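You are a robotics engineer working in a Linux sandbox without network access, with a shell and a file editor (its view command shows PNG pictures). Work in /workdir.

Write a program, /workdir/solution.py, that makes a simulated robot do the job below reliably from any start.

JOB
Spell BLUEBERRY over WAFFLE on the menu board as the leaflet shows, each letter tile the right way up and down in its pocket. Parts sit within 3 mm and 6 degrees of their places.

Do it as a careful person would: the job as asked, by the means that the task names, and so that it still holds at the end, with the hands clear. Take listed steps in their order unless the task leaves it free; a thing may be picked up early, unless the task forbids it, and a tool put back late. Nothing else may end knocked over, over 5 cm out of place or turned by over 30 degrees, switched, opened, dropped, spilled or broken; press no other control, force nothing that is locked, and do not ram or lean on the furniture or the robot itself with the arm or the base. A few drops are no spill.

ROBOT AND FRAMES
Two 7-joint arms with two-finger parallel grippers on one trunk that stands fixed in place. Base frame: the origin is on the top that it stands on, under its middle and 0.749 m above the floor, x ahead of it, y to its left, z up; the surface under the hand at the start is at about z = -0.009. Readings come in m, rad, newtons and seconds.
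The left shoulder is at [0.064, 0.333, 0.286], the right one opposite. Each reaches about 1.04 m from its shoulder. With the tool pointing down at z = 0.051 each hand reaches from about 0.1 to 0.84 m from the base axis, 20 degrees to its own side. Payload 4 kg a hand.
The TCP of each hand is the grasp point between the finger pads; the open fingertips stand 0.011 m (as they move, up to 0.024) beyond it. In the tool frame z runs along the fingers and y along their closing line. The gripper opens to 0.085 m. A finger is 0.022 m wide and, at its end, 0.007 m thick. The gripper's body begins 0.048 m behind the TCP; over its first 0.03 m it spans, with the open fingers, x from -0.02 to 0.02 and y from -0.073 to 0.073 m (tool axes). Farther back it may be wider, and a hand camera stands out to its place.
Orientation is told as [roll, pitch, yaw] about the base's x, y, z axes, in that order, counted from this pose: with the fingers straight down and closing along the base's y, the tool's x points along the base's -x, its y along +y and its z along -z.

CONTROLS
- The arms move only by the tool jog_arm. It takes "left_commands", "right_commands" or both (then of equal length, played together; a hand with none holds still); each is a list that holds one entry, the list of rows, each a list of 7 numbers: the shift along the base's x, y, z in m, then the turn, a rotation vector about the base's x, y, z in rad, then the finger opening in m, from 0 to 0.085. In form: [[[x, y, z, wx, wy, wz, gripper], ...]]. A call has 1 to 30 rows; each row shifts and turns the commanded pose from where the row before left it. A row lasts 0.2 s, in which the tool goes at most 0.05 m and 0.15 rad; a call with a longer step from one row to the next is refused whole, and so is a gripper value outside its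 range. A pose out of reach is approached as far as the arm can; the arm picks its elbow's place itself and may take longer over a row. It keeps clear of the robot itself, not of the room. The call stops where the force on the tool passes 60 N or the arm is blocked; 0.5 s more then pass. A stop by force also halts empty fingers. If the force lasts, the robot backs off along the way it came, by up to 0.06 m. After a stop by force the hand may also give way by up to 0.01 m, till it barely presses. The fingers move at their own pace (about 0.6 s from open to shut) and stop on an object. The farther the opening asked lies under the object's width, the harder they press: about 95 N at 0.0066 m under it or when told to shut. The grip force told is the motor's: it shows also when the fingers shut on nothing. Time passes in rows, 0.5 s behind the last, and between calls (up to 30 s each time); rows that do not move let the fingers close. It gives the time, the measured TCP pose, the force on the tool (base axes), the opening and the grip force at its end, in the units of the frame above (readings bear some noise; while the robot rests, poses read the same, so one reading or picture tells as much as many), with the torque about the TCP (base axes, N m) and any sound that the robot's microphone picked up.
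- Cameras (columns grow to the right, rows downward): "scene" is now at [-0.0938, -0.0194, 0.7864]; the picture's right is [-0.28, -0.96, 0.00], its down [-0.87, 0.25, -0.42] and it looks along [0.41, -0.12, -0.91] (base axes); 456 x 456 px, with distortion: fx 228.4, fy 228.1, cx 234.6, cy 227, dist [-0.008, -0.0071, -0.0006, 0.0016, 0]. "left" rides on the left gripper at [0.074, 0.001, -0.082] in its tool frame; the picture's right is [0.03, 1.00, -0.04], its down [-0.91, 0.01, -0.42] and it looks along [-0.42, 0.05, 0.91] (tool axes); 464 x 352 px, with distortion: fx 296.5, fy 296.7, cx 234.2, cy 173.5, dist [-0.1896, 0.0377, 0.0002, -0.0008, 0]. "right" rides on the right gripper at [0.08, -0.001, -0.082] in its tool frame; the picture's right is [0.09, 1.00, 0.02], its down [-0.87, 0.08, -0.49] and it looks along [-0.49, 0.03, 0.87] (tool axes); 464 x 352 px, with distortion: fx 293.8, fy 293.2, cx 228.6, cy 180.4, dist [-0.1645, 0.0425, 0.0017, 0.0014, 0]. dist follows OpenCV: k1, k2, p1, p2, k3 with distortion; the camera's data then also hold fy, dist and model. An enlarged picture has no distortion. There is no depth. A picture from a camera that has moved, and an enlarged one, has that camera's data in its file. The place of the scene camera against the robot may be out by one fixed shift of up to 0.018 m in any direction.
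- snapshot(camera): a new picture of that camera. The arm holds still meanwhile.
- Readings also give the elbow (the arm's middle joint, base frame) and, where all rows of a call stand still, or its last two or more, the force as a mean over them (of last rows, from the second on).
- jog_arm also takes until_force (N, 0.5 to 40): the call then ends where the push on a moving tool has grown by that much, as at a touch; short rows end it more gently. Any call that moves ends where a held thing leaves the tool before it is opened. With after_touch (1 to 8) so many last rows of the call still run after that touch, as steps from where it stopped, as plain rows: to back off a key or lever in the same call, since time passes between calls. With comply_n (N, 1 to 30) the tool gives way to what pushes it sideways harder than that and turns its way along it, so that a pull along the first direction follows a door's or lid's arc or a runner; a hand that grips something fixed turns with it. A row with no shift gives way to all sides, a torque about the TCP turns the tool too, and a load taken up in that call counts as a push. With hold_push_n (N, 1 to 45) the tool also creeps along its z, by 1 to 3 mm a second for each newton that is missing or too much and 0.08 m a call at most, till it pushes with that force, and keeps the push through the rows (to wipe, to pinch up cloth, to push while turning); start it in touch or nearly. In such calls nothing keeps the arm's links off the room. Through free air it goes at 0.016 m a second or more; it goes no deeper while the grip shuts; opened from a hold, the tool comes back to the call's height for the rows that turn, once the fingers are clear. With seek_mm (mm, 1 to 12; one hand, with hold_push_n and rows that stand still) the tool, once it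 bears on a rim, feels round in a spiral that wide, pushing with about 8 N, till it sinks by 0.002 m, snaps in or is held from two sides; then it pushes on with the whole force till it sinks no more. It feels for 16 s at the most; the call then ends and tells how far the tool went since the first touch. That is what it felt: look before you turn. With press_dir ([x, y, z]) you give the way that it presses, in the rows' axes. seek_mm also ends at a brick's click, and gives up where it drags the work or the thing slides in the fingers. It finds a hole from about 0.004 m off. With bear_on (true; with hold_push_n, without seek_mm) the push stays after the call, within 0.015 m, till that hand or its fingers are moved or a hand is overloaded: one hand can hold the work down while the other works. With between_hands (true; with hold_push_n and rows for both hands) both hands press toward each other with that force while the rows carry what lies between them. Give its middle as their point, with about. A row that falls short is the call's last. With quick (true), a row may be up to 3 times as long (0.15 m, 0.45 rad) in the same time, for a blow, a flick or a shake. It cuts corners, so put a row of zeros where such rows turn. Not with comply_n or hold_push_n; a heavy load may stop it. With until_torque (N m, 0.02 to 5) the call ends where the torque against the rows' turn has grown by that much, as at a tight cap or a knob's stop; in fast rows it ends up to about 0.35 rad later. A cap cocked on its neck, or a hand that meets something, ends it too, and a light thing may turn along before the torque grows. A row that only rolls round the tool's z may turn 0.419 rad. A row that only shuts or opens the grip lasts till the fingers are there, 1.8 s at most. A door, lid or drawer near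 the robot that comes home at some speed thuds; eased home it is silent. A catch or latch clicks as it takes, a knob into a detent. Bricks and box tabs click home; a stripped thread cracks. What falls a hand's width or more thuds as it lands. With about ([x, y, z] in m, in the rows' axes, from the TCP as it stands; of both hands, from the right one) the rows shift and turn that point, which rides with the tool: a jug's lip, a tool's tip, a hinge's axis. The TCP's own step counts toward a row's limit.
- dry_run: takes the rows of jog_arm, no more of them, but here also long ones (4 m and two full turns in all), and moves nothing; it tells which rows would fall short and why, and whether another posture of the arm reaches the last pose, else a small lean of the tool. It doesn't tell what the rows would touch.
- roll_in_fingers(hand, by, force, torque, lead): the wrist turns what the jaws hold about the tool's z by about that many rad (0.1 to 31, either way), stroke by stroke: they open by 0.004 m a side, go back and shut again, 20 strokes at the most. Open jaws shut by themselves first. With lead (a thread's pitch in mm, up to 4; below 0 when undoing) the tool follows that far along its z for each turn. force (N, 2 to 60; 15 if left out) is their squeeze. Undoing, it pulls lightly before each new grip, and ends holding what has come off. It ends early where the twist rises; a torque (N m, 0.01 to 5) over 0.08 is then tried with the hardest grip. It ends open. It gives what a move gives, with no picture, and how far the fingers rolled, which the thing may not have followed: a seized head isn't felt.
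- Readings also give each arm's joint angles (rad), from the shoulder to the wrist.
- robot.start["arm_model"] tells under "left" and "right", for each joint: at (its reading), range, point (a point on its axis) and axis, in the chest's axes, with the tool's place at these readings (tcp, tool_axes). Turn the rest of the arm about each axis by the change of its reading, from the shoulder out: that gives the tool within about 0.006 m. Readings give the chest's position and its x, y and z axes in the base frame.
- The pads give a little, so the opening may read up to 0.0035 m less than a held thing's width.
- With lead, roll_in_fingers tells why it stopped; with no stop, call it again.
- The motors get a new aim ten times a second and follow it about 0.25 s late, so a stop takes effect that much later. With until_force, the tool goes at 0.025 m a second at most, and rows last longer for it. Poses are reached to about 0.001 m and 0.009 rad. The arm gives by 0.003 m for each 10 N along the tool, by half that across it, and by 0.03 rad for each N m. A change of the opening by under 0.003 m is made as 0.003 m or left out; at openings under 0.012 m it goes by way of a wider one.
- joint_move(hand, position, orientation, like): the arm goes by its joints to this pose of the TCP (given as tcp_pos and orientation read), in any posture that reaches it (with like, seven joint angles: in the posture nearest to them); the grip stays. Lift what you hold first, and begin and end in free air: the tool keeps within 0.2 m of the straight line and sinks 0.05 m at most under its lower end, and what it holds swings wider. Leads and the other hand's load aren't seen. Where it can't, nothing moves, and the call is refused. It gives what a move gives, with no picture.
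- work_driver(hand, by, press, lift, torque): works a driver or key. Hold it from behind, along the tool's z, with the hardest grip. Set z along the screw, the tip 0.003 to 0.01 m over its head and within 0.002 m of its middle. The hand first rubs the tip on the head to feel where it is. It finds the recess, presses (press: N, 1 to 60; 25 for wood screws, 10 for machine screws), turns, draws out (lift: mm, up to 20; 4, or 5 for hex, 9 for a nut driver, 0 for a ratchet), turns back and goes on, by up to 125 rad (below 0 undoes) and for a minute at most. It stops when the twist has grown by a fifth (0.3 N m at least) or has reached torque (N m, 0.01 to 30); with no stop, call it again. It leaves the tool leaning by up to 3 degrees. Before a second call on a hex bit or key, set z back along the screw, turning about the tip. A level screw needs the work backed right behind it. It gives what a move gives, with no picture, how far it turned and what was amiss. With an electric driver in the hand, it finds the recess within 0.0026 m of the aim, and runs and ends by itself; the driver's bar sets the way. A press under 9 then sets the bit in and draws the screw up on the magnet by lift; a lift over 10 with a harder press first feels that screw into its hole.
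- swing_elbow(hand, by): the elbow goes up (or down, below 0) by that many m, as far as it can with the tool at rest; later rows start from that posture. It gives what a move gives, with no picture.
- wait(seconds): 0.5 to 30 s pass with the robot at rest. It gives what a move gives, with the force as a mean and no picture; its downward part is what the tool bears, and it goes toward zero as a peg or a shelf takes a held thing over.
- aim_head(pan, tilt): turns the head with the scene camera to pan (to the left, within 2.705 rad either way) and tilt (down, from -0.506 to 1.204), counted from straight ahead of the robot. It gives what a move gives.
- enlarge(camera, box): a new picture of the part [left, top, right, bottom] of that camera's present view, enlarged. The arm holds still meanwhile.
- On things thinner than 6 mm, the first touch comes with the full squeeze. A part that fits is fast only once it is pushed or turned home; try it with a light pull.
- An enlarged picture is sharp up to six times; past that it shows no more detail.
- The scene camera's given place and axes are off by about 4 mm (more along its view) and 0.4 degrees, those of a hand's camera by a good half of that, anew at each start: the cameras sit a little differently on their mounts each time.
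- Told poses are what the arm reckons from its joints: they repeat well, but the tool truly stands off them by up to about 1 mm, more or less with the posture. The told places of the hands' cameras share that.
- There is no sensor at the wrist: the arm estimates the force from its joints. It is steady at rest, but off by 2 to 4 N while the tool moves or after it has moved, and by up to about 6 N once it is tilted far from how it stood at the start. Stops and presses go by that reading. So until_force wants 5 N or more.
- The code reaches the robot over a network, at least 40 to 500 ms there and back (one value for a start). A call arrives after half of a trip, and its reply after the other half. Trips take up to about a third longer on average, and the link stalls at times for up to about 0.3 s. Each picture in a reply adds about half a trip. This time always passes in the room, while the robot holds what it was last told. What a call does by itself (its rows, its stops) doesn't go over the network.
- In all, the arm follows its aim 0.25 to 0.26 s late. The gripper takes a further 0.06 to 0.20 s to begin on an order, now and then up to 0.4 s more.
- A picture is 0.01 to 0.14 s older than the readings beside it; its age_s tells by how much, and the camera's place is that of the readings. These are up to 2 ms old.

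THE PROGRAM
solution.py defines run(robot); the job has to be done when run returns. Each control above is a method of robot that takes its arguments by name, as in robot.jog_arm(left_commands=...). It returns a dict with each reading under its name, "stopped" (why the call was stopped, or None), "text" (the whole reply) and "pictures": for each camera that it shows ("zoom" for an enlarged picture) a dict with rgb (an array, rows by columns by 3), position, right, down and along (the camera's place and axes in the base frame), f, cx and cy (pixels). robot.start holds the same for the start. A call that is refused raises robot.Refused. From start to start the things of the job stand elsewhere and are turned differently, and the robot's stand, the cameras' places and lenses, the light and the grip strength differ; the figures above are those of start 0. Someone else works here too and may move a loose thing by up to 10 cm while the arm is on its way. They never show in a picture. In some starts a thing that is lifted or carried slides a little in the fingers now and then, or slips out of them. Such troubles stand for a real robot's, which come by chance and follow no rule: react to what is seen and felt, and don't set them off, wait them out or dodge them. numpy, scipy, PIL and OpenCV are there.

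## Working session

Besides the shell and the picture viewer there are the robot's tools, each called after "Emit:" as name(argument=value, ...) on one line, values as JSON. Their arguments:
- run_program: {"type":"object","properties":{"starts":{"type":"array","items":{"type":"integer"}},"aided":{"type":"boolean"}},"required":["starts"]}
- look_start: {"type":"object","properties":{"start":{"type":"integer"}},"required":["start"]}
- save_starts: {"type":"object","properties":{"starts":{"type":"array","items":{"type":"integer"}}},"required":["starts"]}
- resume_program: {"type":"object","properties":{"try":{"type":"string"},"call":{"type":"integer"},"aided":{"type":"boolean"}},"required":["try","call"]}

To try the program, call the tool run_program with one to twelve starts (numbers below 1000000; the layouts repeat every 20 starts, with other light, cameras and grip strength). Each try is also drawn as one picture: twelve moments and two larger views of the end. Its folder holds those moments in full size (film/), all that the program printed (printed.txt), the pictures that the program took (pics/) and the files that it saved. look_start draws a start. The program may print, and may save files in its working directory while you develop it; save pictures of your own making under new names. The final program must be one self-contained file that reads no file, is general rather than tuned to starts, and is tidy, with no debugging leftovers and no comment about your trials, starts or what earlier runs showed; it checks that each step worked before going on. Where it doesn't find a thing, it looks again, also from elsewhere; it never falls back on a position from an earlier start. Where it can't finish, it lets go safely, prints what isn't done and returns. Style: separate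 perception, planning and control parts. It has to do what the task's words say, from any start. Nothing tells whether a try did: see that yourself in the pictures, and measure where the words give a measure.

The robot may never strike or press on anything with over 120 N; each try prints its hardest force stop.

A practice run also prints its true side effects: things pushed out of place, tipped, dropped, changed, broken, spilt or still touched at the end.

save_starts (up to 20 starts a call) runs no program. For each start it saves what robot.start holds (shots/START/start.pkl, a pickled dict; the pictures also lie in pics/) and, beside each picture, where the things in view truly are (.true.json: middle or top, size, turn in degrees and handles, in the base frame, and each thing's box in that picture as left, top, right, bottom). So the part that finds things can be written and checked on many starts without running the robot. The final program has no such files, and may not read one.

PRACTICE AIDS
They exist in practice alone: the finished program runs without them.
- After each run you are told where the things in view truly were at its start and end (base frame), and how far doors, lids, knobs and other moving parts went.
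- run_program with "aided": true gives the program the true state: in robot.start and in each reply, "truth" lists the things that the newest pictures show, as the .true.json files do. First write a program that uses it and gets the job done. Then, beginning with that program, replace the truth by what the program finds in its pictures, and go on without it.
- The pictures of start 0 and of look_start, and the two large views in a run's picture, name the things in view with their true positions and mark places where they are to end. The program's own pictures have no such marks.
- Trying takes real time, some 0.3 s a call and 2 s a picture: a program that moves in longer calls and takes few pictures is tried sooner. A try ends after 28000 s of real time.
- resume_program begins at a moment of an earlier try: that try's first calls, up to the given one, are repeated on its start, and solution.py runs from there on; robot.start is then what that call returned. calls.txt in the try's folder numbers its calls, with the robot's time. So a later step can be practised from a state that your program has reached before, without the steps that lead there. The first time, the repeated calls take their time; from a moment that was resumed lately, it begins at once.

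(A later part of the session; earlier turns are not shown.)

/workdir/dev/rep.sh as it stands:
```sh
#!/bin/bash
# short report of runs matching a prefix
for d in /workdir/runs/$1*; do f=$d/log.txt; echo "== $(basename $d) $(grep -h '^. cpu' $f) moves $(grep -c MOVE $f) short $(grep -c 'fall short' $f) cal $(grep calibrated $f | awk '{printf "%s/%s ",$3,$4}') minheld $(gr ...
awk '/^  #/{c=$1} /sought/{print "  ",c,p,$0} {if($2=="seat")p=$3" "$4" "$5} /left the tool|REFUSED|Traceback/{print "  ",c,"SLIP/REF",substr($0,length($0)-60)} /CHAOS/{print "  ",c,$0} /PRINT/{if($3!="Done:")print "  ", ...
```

Emit:
run_program(starts=[140,141,142,143,144,145,146,147,148,149])

```text
start 140: the program ran to its end; ended at 890 s after 458 calls; force stops 1, the hardest at 60 N; side effects: none; picture: runs/019_start140/film.png
truly, at the start (base frame, m): menu board middle [0.318, -0.191, 0.002], turned -94.0 degrees; letter b tile middle [0.167, 0.054, 0.0], turned -84.0 degrees; letter l tile middle [0.334, -0.505, 0.0], turned 57.0 degrees; letter u tile middle [0.531, 0.034, 0.0], turned 4.0 degrees; letter b tile middle [0.434, -0.642, 0.0], turned 26.0 degrees; letter e tile middle [0.29, 0.097, 0.0], turned 74.0 degrees; letter r tile middle [0.358, 0.103, 0.0], turned -98.0 degrees; letter r tile middle [0.26, -0.41, 0.0], turned -119.0 degrees; letter y tile middle [0.399, 0.152, 0.0], turned -110.0 degrees; letter w tile middle [0.476, -0.499, 0.0], turned -44.0 degrees; letter a tile middle [0.396, -0.432, 0.0], turned 16.0 degrees; letter f tile middle [0.33, 0.329, 0.0], turned 85.0 degrees; letter f tile middle [0.217, 0.147, 0.0], turned -164.0 degrees; letter l tile middle [0.317, -0.571, 0.0], turned 7.0 degrees; letter e tile middle [0.428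, 0.043, 0.0], turned -158.0 degrees; letter t tile middle [0.443, 0.241, 0.0], turned -65.0 degrees
truly, at the end (base frame, m): menu board middle [0.319, -0.191, 0.002], turned -94.0 degrees; letter b tile middle [0.336, -0.192, 0.014], turned -94.0 degrees; letter l tile middle [0.266, -0.243, 0.014], turned -94.0 degrees; letter u tile middle [0.341, -0.118, 0.014], turned -94.0 degrees; letter e tile middle [0.263, -0.28, 0.014], turned -94.0 degrees; letter b tile middle [0.345, -0.045, 0.014], turned -94.0 degrees; letter e tile middle [0.333, -0.229, 0.014], turned -94.0 degrees; letter r tile middle [0.331, -0.266, 0.014], turned -94.0 degrees; letter r tile middle [0.328, -0.302, 0.014], turned -94.0 degrees; letter y tile middle [0.326, -0.339, 0.014], turned -94.0 degrees; letter w tile middle [0.276, -0.096, 0.014], turned -94.0 degrees; letter a tile middle [0.273, -0.132, 0.014], turned -94.0 degrees; letter f tile middle [0.269, -0.206, 0.014], turned -94.0 degrees; letter f tile middle [0.271, -0.17, 0.014], turned -94.0 degrees; letter l tile middle [0.342, -0.081, 0.014], turned -94.0 degrees; letter e tile middle [0.338, -0.156, 0.014], turned -94.0 degrees
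Done: the board reads BLUEBERRY over WAFFLE.

start 141: the program ran to its end; ended at 798 s after 385 calls; force stops 0; side effects: none; picture: runs/019_start141/film.png
truly, at the start (base frame, m): menu board middle [0.381, 0.294, 0.001], turned -94.0 degrees; letter b tile middle [0.328, -0.014, -0.001], turned -3.0 degrees; letter l tile middle [0.399, 0.028, -0.001], turned 161.0 degrees; letter u tile middle [0.125, 0.615, -0.001], turned 51.0 degrees; letter e tile middle [0.358, 0.63, -0.001], turned -38.0 degrees; letter b tile middle [0.103, 0.12, -0.001], turned 148.0 degrees; letter e tile middle [0.277, 0.582, -0.001], turned -93.0 degrees; letter r tile middle [0.252, 0.049, -0.001], turned -150.0 degrees; letter r tile middle [0.468, 0.548, -0.001], turned -167.0 degrees; letter y tile middle [0.48, -0.031, -0.001], turned 97.0 degrees; letter w tile middle [0.447, -0.086, -0.001], turned -98.0 degrees; letter a tile middle [0.481, -0.151, -0.001], turned -61.0 degrees; letter f tile middle [0.54, 0.603, -0.001], turned -170.0 degrees; letter e tile middle [0.362, 0.534, -0.001], turned 79.0 degrees; letter p tile middle [0.331, 0.041, -0.001], turned -88.0 degrees; letter k tile middle [0.233, -0.035, -0.001], turned 46.0 degrees
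truly, at the end (base frame, m): menu board middle [0.381, 0.294, 0.001], turned -94.0 degrees; letter b tile middle [0.409, 0.442, 0.013], turned -94.0 degrees; letter l tile middle [0.406, 0.405, 0.013], turned -95.0 degrees; letter u tile middle [0.403, 0.368, 0.013], turned -94.0 degrees; letter e tile middle [0.401, 0.33, 0.013], turned -94.0 degrees; letter b tile middle [0.398, 0.293, 0.013], turned -94.0 degrees; letter e tile middle [0.324, 0.205, 0.013], turned -94.0 degrees; letter r tile middle [0.392, 0.219, 0.013], turned -94.0 degrees; letter r tile middle [0.39, 0.182, 0.013], turned -94.0 degrees; letter y tile middle [0.386, 0.144, 0.013], turned -94.0 degrees; letter w tile middle [0.338, 0.391, 0.013], turned -94.0 degrees; letter a tile middle [0.336, 0.354, 0.013], turned -94.0 degrees; letter f tile middle [0.329, 0.279, 0.013], turned -95.0 degrees; letter f tile middle [0.333, 0.317, 0.013], turned -94.0 degrees; letter l tile middle [0.327, 0.242, 0.013], turned -94.0 degrees; letter e tile middle [0.395, 0.256, 0.013], turned -94.0 degrees
Setback: the right hand lost its tile.
Done: the board reads BLUEBERRY over WAFFLE.

start 142: the program ran to its end; ended at 928 s after 498 calls; force stops 0; side effects: none; picture: runs/019_start142/film.png
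truly, at the start (base frame, m): menu board middle [0.204, 0.531, 0.001], turned -84.0 degrees; letter b tile middle [0.197, 0.766, -0.001], turned 58.0 degrees; letter l tile middle [0.289, 0.267, -0.001], turned 110.0 degrees; letter u tile middle [0.24, 0.843, -0.001], turned -129.0 degrees; letter e tile middle [0.075, 0.809, -0.001], turned 103.0 degrees; letter b tile middle [0.214, 0.192, -0.001], turned 108.0 degrees; letter e tile middle [-0.016, 0.66, -0.001], turned -166.0 degrees; letter r tile middle [0.356, 0.031, -0.001], turned -6.0 degrees; letter r tile middle [-0.019, 0.84, -0.001], turned -93.0 degrees; letter y tile middle [0.034, 0.17, -0.001], turned 149.0 degrees; letter w tile middle [0.372, 0.195, -0.001], turned 16.0 degrees; letter a tile middle [-0.007, 0.57, -0.001], turned 121.0 degrees; letter f tile middle [0.115, 0.245, -0.001], turned 166.0 degrees; letter f tile middle [0.275, 0.765, -0.001], turned -124.0 degrees; letter l tile middle [0.198, 0.087, -0.001], turned -121.0 degrees; letter e tile middle [0.378, 0.766, -0.001], turned -47.0 degrees
truly, at the end (base frame, m): menu board middle [0.204, 0.531, 0.001], turned -84.0 degrees; letter b tile middle [0.206, 0.683, 0.014], turned -84.0 degrees; letter l tile middle [0.16, 0.47, 0.014], turned -84.0 degrees; letter u tile middle [0.214, 0.608, 0.014], turned -85.0 degrees; letter e tile middle [0.164, 0.432, 0.014], turned -84.0 degrees; letter b tile middle [0.222, 0.533, 0.014], turned -84.0 degrees; letter e tile middle [0.226, 0.495, 0.014], turned -84.0 degrees; letter r tile middle [0.23, 0.458, 0.014], turned -84.0 degrees; letter r tile middle [0.233, 0.421, 0.014], turned -84.0 degrees; letter y tile middle [0.238, 0.384, 0.014], turned -84.0 degrees; letter w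 tile middle [0.145, 0.62, 0.014], turned -84.0 degrees; letter a tile middle [0.149, 0.582, 0.014], turned -84.0 degrees; letter f tile middle [0.156, 0.507, 0.014], turned -84.0 degrees; letter f tile middle [0.152, 0.545, 0.014], turned -84.0 degrees; letter l tile middle [0.21, 0.646, 0.014], turned -84.0 degrees; letter e tile middle [0.217, 0.571, 0.014], turned -84.0 degrees
Setback: the B does not show where it was.
Done: the board reads BLUEBERRY over WAFFLE.

start 143: the program ran to its end; ended at 744 s after 402 calls; force stops 0; side effects: none; picture: runs/019_start143/film.png
truly, at the start (base frame, m): menu board middle [0.329, -0.034, 0.002], turned -86.0 degrees; letter b tile middle [0.424, -0.387, 0.0], turned -131.0 degrees; letter l tile middle [0.33, -0.394, 0.0], turned 99.0 degrees; letter u tile middle [0.182, -0.351, 0.0], turned 79.0 degrees; letter e tile middle [0.157, -0.22, 0.0], turned -71.0 degrees; letter b tile middle [0.154, 0.113, 0.0], turned 176.0 degrees; letter e tile middle [0.245, 0.42, 0.0], turned 32.0 degrees; letter r tile middle [0.273, -0.472, 0.0], turned 79.0 degrees; letter r tile middle [0.548, 0.275, 0.0], turned 114.0 degrees; letter y tile middle [0.367, 0.216, 0.0], turned 98.0 degrees; letter w tile middle [0.252, 0.327, 0.0], turned -155.0 degrees; letter a tile middle [0.177, 0.301, 0.0], turned -14.0 degrees; letter f tile middle [0.57, 0.127, 0.0], turned 45.0 degrees; letter f tile middle [0.505, -0.4, 0.0], turned -7.0 degrees; letter l tile middle [0.33, 0.369, 0.0], turned -170.0 degrees; letter e tile middle [0.4, -0.268, 0.0], turned -175.0 degrees
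truly, at the end (base frame, m): menu board middle [0.329, -0.034, 0.002], turned -86.0 degrees; letter b tile middle [0.346, -0.033, 0.014], turned -87.0 degrees; letter l tile middle [0.339, 0.078, 0.014], turned -86.0 degrees; letter u tile middle [0.342, 0.041, 0.014], turned -86.0 degrees; letter e tile middle [0.348, -0.07, 0.014], turned -86.0 degrees; letter b tile middle [0.337, 0.116, 0.014], turned -86.0 degrees; letter e tile middle [0.286, -0.13, 0.014], turned -86.0 degrees; letter r tile middle [0.352, -0.144, 0.014], turned -86.0 degrees; letter r tile middle [0.351, -0.107, 0.014], turned -87.0 degrees; letter y tile middle [0.355, -0.181, 0.014], turned -86.0 degrees; letter w tile middle [0.274, 0.056, 0.014], turned -86.0 degrees; letter a tile middle [0.276, 0.019, 0.014], turned -86.0 degrees; letter f tile middle [0.28, -0.056, 0.014], turned -86.0 degrees; letter f tile middle [0.279, -0.018, 0.014], turned -87.0 degrees; letter l tile middle [0.283, -0.093, 0.014], turned -87.0 degrees; letter e tile middle [0.344, 0.005, 0.014], turned -86.0 degrees
Setback: the right hand lost its tile.
Done: the board reads BLUEBERRY over WAFFLE.

start 144: the program ran to its end; ended at 900 s after 433 calls; force stops 0; side effects: none; picture: runs/019_start144/film.png
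truly, at the start (base frame, m): menu board middle [0.314, 0.043, 0.006], turned -94.0 degrees; letter l tile middle [0.355, -0.286, 0.004], turned -52.0 degrees; letter u tile middle [0.367, 0.281, 0.004], turned -66.0 degrees; letter e tile middle [0.4, -0.383, 0.004], turned -179.0 degrees; letter b tile middle [0.516, -0.283, 0.004], turned 2.0 degrees; letter e tile middle [0.027, 0.221, 0.004], turned -89.0 degrees; letter r tile middle [0.492, -0.216, 0.004], turned -116.0 degrees; letter r tile middle [0.0, 0.168, 0.004], turned -107.0 degrees; letter y tile middle [0.346, 0.517, 0.004], turned 39.0 degrees; letter w tile middle [0.197, 0.368, 0.004], turned -83.0 degrees; letter a tile middle [0.239, -0.365, 0.004], turned -6.0 degrees; letter f tile middle [0.588, -0.287, 0.004], turned 179.0 degrees; letter f tile middle [0.294, -0.26, 0.004], turned 88.0 degrees; letter l tile middle [0.239, 0.31, 0.004], turned -77.0 degrees; letter e tile middle [0.351, 0.346, 0.004], turned 117.0 degrees; letter t tile middle [0.421, 0.425, 0.004], turned -29.0 degrees
truly, at the end (base frame, m): menu board middle [0.314, 0.043, 0.006], turned -94.0 degrees; letter b tile middle [0.333, 0.042, 0.019], turned -94.0 degrees; letter l tile middle [0.255, -0.016, 0.019], turned -94.0 degrees; letter u tile middle [0.339, 0.124, 0.019], turned -94.0 degrees; letter e tile middle [0.337, 0.084, 0.019], turned -94.0 degrees; letter b tile middle [0.345, 0.207, 0.019], turned -94.0 degrees; letter e tile middle [0.252, -0.057, 0.019], turned -94.0 degrees; letter r tile middle [0.325, -0.083, 0.019], turned -94.0 degrees; letter r tile middle [0.328, -0.041, 0.019], turned -94.0 degrees; letter y tile middle [0.322, -0.124, 0.019], turned -94.0 degrees; letter w tile middle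 [0.266, 0.151, 0.019], turned -94.0 degrees; letter a tile middle [0.263, 0.109, 0.019], turned -94.0 degrees; letter f tile middle [0.26, 0.068, 0.019], turned -94.0 degrees; letter f tile middle [0.258, 0.026, 0.019], turned -94.0 degrees; letter l tile middle [0.342, 0.166, 0.019], turned -94.0 degrees; letter e tile middle [0.331, 0.0, 0.019], turned -94.0 degrees
Done: the board reads BLUEBERRY over WAFFLE.

start 145: the program ran to its end; ended at 966 s after 512 calls; force stops 0; side effects: none; picture: runs/019_start145/film.png
truly, at the start (base frame, m): menu board middle [0.29, -0.1, 0.008], turned -87.0 degrees; letter b tile middle [0.209, -0.487, 0.006], turned 55.0 degrees; letter l tile middle [0.329, -0.438, 0.006], turned -89.0 degrees; letter u tile middle [0.276, 0.341, 0.006], turned 85.0 degrees; letter e tile middle [0.098, -0.234, 0.006], turned 33.0 degrees; letter b tile middle [0.415, -0.574, 0.006], turned 91.0 degrees; letter e tile middle [0.25, 0.23, 0.006], turned 66.0 degrees; letter r tile middle [0.37, -0.35, 0.006], turned -128.0 degrees; letter r tile middle [0.44, 0.129, 0.006], turned 138.0 degrees; letter y tile middle [0.286, 0.417, 0.006], turned 162.0 degrees; letter w tile middle [0.088, 0.059, 0.006], turned 87.0 degrees; letter a tile middle [0.424, -0.44, 0.006], turned -12.0 degrees; letter f tile middle [0.285, -0.494, 0.006], turned -172.0 degrees; letter f tile middle [0.172, 0.288, 0.006], turned -176.0 degrees; letter l tile middle [0.339, 0.165, 0.006], turned 24.0 degrees; letter e tile middle [0.508, 0.116, 0.006], turned -84.0 degrees
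truly, at the end (base frame, m): menu board middle [0.29, -0.1, 0.008], turned -87.0 degrees; letter b tile middle [0.309, -0.099, 0.022], turned -87.0 degrees; letter l tile middle [0.239, -0.165, 0.022], turned -86.0 degrees; letter u tile middle [0.305, -0.017, 0.022], turned -87.0 degrees; letter e tile middle [0.241, -0.206, 0.022], turned -87.0 degrees; letter b tile middle [0.3, 0.065, 0.022], turned -87.0 degrees; letter e tile middle [0.307, -0.058, 0.022], turned -87.0 degrees; letter r tile middle [0.316, -0.222, 0.022], turned -87.0 degrees; letter r tile middle [0.313, -0.181, 0.022], turned -87.0 degrees; letter y tile middle [0.318, -0.263, 0.022], turned -87.0 degrees; letter w tile middle [0.23, -0.001, 0.022], turned -87.0 degrees; letter a tile middle [0.232, -0.042, 0.022], turned -87.0 degrees; letter f tile middle [0.235, -0.083, 0.022], turned -87.0 degrees; letter f tile middle [0.237, -0.124, 0.022], turned -87.0 degrees; letter l tile middle [0.302, 0.024, 0.022], turned -87.0 degrees; letter e tile middle [0.311, -0.14, 0.022], turned -87.0 degrees
Setback: the right hand lost its tile.
Setback: the B does not show where it was.
Setback: the B does not show where it was.
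Setback: the fingers did not close on the E.
Setback: the right hand lost its tile.
Done: the board reads BLUEBERRY over WAFFLE.

start 146: the program ran to its end; ended at 917 s after 427 calls; force stops 0; side effects: none; picture: runs/019_start146/film.png
truly, at the start (base frame, m): menu board middle [0.311, 0.136, 0.008], turned -103.0 degrees; letter b tile middle [0.454, 0.42, 0.006], turned 33.0 degrees; letter l tile middle [0.346, 0.641, 0.006], turned -125.0 degrees; letter u tile middle [0.44, -0.197, 0.006], turned -124.0 degrees; letter e tile middle [0.308, 0.393, 0.006], turned -130.0 degrees; letter b tile middle [0.495, -0.093, 0.006], turned -120.0 degrees; letter r tile middle [0.085, -0.021, 0.006], turned 95.0 degrees; letter r tile middle [0.285, -0.194, 0.006], turned 69.0 degrees; letter y tile middle [0.187, 0.336, 0.006], turned 161.0 degrees; letter w tile middle [0.209, 0.468, 0.006], turned -102.0 degrees; letter a tile middle [0.118, -0.169, 0.006], turned 95.0 degrees; letter f tile middle [0.401, -0.316, 0.006], turned -71.0 degrees; letter f tile middle [0.379, 0.375, 0.006], turned -174.0 degrees; letter l tile middle [0.318, 0.504, 0.006], turned 80.0 degrees; letter e tile middle [0.382, -0.224, 0.006], turned -103.0 degrees; leaflet middle [0.589, 0.143, 0.122], turned -99.0 degrees
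truly, at the end (base frame, m): menu board middle [0.311, 0.136, 0.008], turned -103.0 degrees; letter b tile middle [0.367, 0.291, 0.021], turned -103.0 degrees; letter l tile middle [0.358, 0.251, 0.021], turned -103.0 degrees; letter u tile middle [0.349, 0.211, 0.021], turned -103.0 degrees; letter e tile middle [0.321, 0.091, 0.021], turned -103.0 degrees; letter b tile middle [0.33, 0.132, 0.021], turned -103.0 degrees; letter e tile middle [0.235, 0.048, 0.021], turned -103.0 degrees; letter r tile middle [0.302, 0.012, 0.021], turned -103.0 degrees; letter r tile middle [0.312, 0.052, 0.021], turned -103.0 degrees; letter y tile middle [0.293, -0.028, 0.021], turned -103.0 degrees; letter w tile middle [0.281, 0.248, 0.021], turned -103.0 degrees; letter a tile middle [0.272, 0.208, 0.021], turned -103.0 degrees; letter f tile middle [0.263, 0.168, 0.021], turned -103.0 degrees; letter f tile middle [0.254, 0.128, 0.021], turned -103.0 degrees; letter l tile middle [0.245, 0.089, 0.021], turned -103.0 degrees; letter e tile middle [0.339, 0.171, 0.021], turned -103.0 degrees
Done: the board reads BLUEBERRY over WAFFLE.

start 147: the program ran to its end; ended at 824 s after 389 calls; force stops 0; side effects: none; picture: runs/019_start147/film.png
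truly, at the start (base frame, m): menu board middle [0.347, 0.003, 0.001], turned -93.0 degrees; letter b tile middle [0.307, 0.266, -0.001], turned -78.0 degrees; letter l tile middle [0.073, -0.115, -0.001], turned -71.0 degrees; letter u tile middle [0.472, -0.262, -0.001], turned 89.0 degrees; letter e tile middle [0.35, -0.25, -0.001], turned 117.0 degrees; letter b tile middle [0.268, -0.339, -0.001], turned 91.0 degrees; letter e tile middle [0.303, 0.342, -0.001], turned -68.0 degrees; letter r tile middle [0.164, 0.316, -0.001], turned -103.0 degrees; letter r tile middle [0.211, 0.371, -0.001], turned -129.0 degrees; letter y tile middle [0.465, 0.32, -0.001], turned -51.0 degrees; letter w tile middle [0.415, 0.487, -0.001], turned 70.0 degrees; letter a tile middle [0.375, 0.29, -0.001], turned -72.0 degrees; letter f tile middle [0.421, -0.25, -0.001], turned -179.0 degrees; letter f tile middle [0.472, -0.323, -0.001], turned -12.0 degrees; letter l tile middle [0.262, -0.411, -0.001], turned -146.0 degrees; letter e tile middle [0.152, 0.142, -0.001], turned 147.0 degrees
truly, at the end (base frame, m): menu board middle [0.347, 0.003, 0.001], turned -93.0 degrees; letter b tile middle [0.373, 0.154, 0.014], turned -93.0 degrees; letter l tile middle [0.372, 0.115, 0.014], turned -93.0 degrees; letter u tile middle [0.369, 0.078, 0.014], turned -93.0 degrees; letter e tile middle [0.367, 0.04, 0.014], turned -93.0 degrees; letter b tile middle [0.365, 0.002, 0.014], turned -93.0 degrees; letter e tile middle [0.291, -0.088, 0.014], turned -93.0 degrees; letter r tile middle [0.36, -0.073, 0.014], turned -93.0 degrees; letter r tile middle [0.358, -0.111, 0.014], turned -93.0 degrees; letter y tile middle [0.356, -0.148, 0.014], turned -93.0 degrees;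 letter w tile middle [0.303, 0.101, 0.014], turned -93.0 degrees; letter a tile middle [0.3, 0.063, 0.014], turned -94.0 degrees; letter f tile middle [0.298, 0.025, 0.014], turned -93.0 degrees; letter f tile middle [0.296, -0.013, 0.014], turned -94.0 degrees; letter l tile middle [0.294, -0.051, 0.014], turned -94.0 degrees; letter e tile middle [0.363, -0.035, 0.014], turned -93.0 degrees
Setback: the fingers did not close on the F.
Done: the board reads BLUEBERRY over WAFFLE.

start 148: the program ran to its end; ended at 889 s after 434 calls; force stops 0; side effects: none; picture: runs/019_start148/film.png
truly, at the start (base frame, m): menu board middle [0.369, -0.08, 0.005], turned -97.0 degrees; letter b tile middle [0.139, 0.218, 0.003], turned 84.0 degrees; letter l tile middle [0.45, -0.386, 0.003], turned -143.0 degrees; letter u tile middle [0.346, 0.257, 0.003], turned 38.0 degrees; letter e tile middle [0.423, -0.532, 0.003], turned 95.0 degrees; letter b tile middle [0.459, 0.356, 0.003], turned 71.0 degrees; letter e tile middle [0.156, -0.299, 0.003], turned -35.0 degrees; letter r tile middle [0.393, -0.313, 0.003], turned -89.0 degrees; letter r tile middle [0.328, 0.188, 0.003], turned 91.0 degrees; letter y tile middle [0.39, 0.165, 0.003], turned 155.0 degrees; letter a tile middle [0.438, 0.139, 0.003], turned 62.0 degrees; letter f tile middle [0.114, 0.087, 0.003], turned 8.0 degrees; letter f tile middle [0.207, -0.242, 0.003], turned 70.0 degrees; letter l tile middle [0.322, -0.463, 0.003], turned -112.0 degrees; letter e tile middle [0.5, 0.213, 0.003], turned 15.0 degrees; letter t tile middle [0.427, 0.267, 0.003], turned -119.0 degrees
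truly, at the end (base frame, m): menu board middle [0.369, -0.08, 0.005], turned -97.0 degrees; letter b tile middle [0.386, -0.082, 0.017], turned -98.0 degrees; letter l tile middle [0.401, 0.028, 0.017], turned -97.0 degrees; letter u tile middle [0.396, -0.008, 0.017], turned -97.0 degrees; letter e tile middle [0.391, -0.045, 0.017], turned -97.0 degrees; letter b tile middle [0.406, 0.065, 0.017], turned -98.0 degrees; letter e tile middle [0.308, -0.166, 0.017], turned -98.0 degrees; letter r tile middle [0.371, -0.192, 0.017], turned -97.0 degrees; letter r tile middle [0.377, -0.156, 0.017], turned -98.0 degrees; letter y tile middle [0.367, -0.23, 0.017], turned -97.0 degrees; letter w tile middle [0.332, 0.019, 0.017], turned -97.0 degrees; letter a tile middle [0.327, -0.018, 0.017], turned -98.0 degrees; letter f tile middle [0.317, -0.092, 0.017], turned -98.0 degrees; letter f tile middle [0.322, -0.055, 0.017], turned -98.0 degrees; letter l tile middle [0.313, -0.129, 0.017], turned -97.0 degrees; letter e tile middle [0.381, -0.119, 0.017], turned -98.0 degrees
Setback: the B does not go down.
Setback: the fingers did not close on the E.
Done: the board reads BLUEBERRY over WAFFLE.

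start 149: the program ran to its end; ended at 764 s after 387 calls; force stops 0; side effects: none; picture: runs/019_start149/film.png
truly, at the start (base frame, m): menu board middle [0.394, -0.062, 0.007], turned -84.0 degrees; letter b tile middle [0.591, -0.446, 0.005], turned -47.0 degrees; letter l tile middle [0.356, -0.438, 0.005], turned -174.0 degrees; letter u tile middle [0.445, -0.321, 0.005], turned -18.0 degrees; letter e tile middle [0.431, -0.391, 0.005], turned 99.0 degrees; letter b tile middle [0.24, 0.317, 0.005], turned 171.0 degrees; letter e tile middle [0.353, 0.388, 0.005], turned 75.0 degrees; letter r tile middle [0.576, -0.327, 0.005], turned 108.0 degrees; letter r tile middle [0.222, 0.441, 0.005], turned 23.0 degrees; letter y tile middle [0.2, 0.148, 0.005], turned -90.0 degrees; letter w tile middle [0.315, 0.254, 0.005], turned 76.0 degrees; letter a tile middle [0.128, -0.269, 0.005], turned 30.0 degrees; letter f tile middle [0.401, 0.18, 0.005], turned 134.0 degrees; letter f tile middle [0.19, -0.454, 0.005], turned -34.0 degrees; letter l tile middle [0.461, 0.284, 0.005], turned -175.0 degrees; letter e tile middle [0.139, 0.224, 0.005], turned -75.0 degrees
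truly, at the end (base frame, m): menu board middle [0.394, -0.062, 0.007], turned -84.0 degrees; letter b tile middle [0.395, 0.087, 0.019], turned -84.0 degrees; letter l tile middle [0.35, -0.123, 0.019], turned -84.0 degrees; letter u tile middle [0.403, 0.014, 0.019], turned -84.0 degrees; letter e tile middle [0.407, -0.023, 0.019], turned -84.0 degrees; letter b tile middle [0.41, -0.06, 0.019], turned -84.0 degrees; letter e tile middle [0.415, -0.097, 0.019], turned -84.0 degrees; letter r tile middle [0.418, -0.134, 0.019], turned -84.0 degrees; letter r tile middle [0.422, -0.171, 0.019], turned -84.0 degrees; letter y tile middle [0.426, -0.207, 0.019], turned -84.0 degrees; letter w tile middle [0.335, 0.025, 0.019], turned -84.0 degrees; letter a tile middle [0.339, -0.012, 0.019], turned -84.0 degrees; letter f tile middle [0.342, -0.048, 0.019], turned -84.0 degrees; letter f tile middle [0.347, -0.086, 0.019], turned -84.0 degrees; letter l tile middle [0.399, 0.051, 0.019], turned -84.0 degrees; letter e tile middle [0.354, -0.159, 0.019], turned -84.0 degrees
Done: the board reads BLUEBERRY over WAFFLE.
```

```bash
cd /workdir; dev/rep.sh 019; grep -n "force" runs/019_start140/log.txt | grep -v "until_force" | cut -c1-400
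```

```text
== 019_start140 . cpu 124 moves 18 short 0 cal 148/0.362 192/0.618  minheld 0.83 pressed 3.4 0.1 3.6 2.8 2.4 2.8 2.0 -0.7 -0.9 
   #180 [0.3 -0.2 3.5 . sought [0.0 0.5 0.0]
   #201 [-0.1 -0.0 3.6 . sought [-0.447 0.224 0.0]
   #258 [0.5 0.1 2.9 . sought [0.171 0.47 0.0]
   #278 [0.3 -0.1 2.5 . sought [-0.051 0.497 0.0]
   #298 [0.2 -0.3 2.9 . sought [-0.484 0.125 0.0]
   #303 [-0.1 0.0 2.3 . sought [-0.927 0.357 0.0]
== 019_start141 . cpu 116 moves 17 short 0 cal 160/0.32 176/0.387  minheld 0.849 pressed -0.3 2.8 -0.1 
   #269 SLIP/REF g left the tool; the commanded pose is now the measured one']
   #271 . PRINT Setback: the right hand lost its tile.
   #351 [-0.1 0.0 2.9 . sought [-0.193 -0.461 0.0]
== 019_start142 . cpu 139 moves 24 short 0 cal 131/0.28 154/0.325  minheld 0.873 pressed 2.1 3.6 
   #180 . tiles PLBW gone B
   #181 . PRINT Setback: the B does not show where it was.
   #215 [0.5 0.1 2.1 . sought [-0.499 0.0356 0.0]
   #309 [0.3 0.1 3.5 . sought [-0.354 -0.354 0.0]
== 019_start143 . cpu 109 moves 18 short 0 cal 137/0.226 142/0.289  minheld 0.835 pressed -0.3 -1.0 -1.0 2.2 -0.0 -0.2 
   #266 [0.6 0.2 2.5 . sought [-0.095 -0.491 0.0]
   #269 SLIP/REF g left the tool; the commanded pose is now the measured one']
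   #272 . PRINT Setback: the right hand lost its tile.
== 019_start144 . cpu 139 moves 18 short 0 cal 163/0.654 164/0.648  minheld 0.896 pressed -0.6 -0.2 
   #90 . tiles BF gone R
== 019_start145 . cpu 133 moves 25 short 0 cal 129/3.24 133/0.425  minheld 0.842 pressed 2.8 2.8 
   #153 SLIP/REF g left the tool; the commanded pose is now the measured one']
   #155 . PRINT Setback: the right hand lost its tile.
   #169 . PRINT Setback: the B does not show where it was.
   #179 . PRINT Setback: the B does not show where it was.
   #229 . tiles R gone E
   #229 . PRINT Setback: the fingers did not close on the E.
   #278 SLIP/REF g left the tool; the commanded pose is now the measured one']
   #280 . PRINT Setback: the right hand lost its tile.
   #304 [0.4 0.9 2.9 . sought [-0.315 0.388 0.0]
   #326 [0.1 1.0 3.3 . sought [-0.123 0.485 0.0]
== 019_start146 . cpu 145 moves 18 short 0 cal 158/0.385 161/0.4  minheld 0.912 pressed 
== 019_start147 . cpu 114 moves 18 short 0 cal 129/0.516 145/0.537  minheld 0.863 pressed -0.1 -0.6 0.4 0.6 2.5 -0.3 0.2 
   #248 [0.6 -0.1 2.7 . sought [0.273 -0.419 0.0]
   #318 . tiles F gone F
   #318 . PRINT Setback: the fingers did not close on the F.
== 019_start148 . cpu 138 moves 19 short 0 cal 172/0.383 176/0.429  minheld 0.838 pressed 0.1 -0.5 -0.2 
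   #101 [-0.1 -1.1 5.8 . sought [0.0 0.5 0.0]
   #105 [0.9 0.2 5.1 . sought [0.41 0.787 0.0]
   #109 [0.4 -0.1 4.6 . sought [0.0226 0.47 0.0]
   #118 . PRINT Setback: the B does not go down.
   #326 . tiles UEW gone L
   #409 . tiles EK gone E
   #409 . PRINT Setback: the fingers did not close on the E.
== 019_start149 . cpu 105 moves 17 short 0 cal 137/0.199 140/0.233  minheld 0.863 pressed -0.5 0.1 
```

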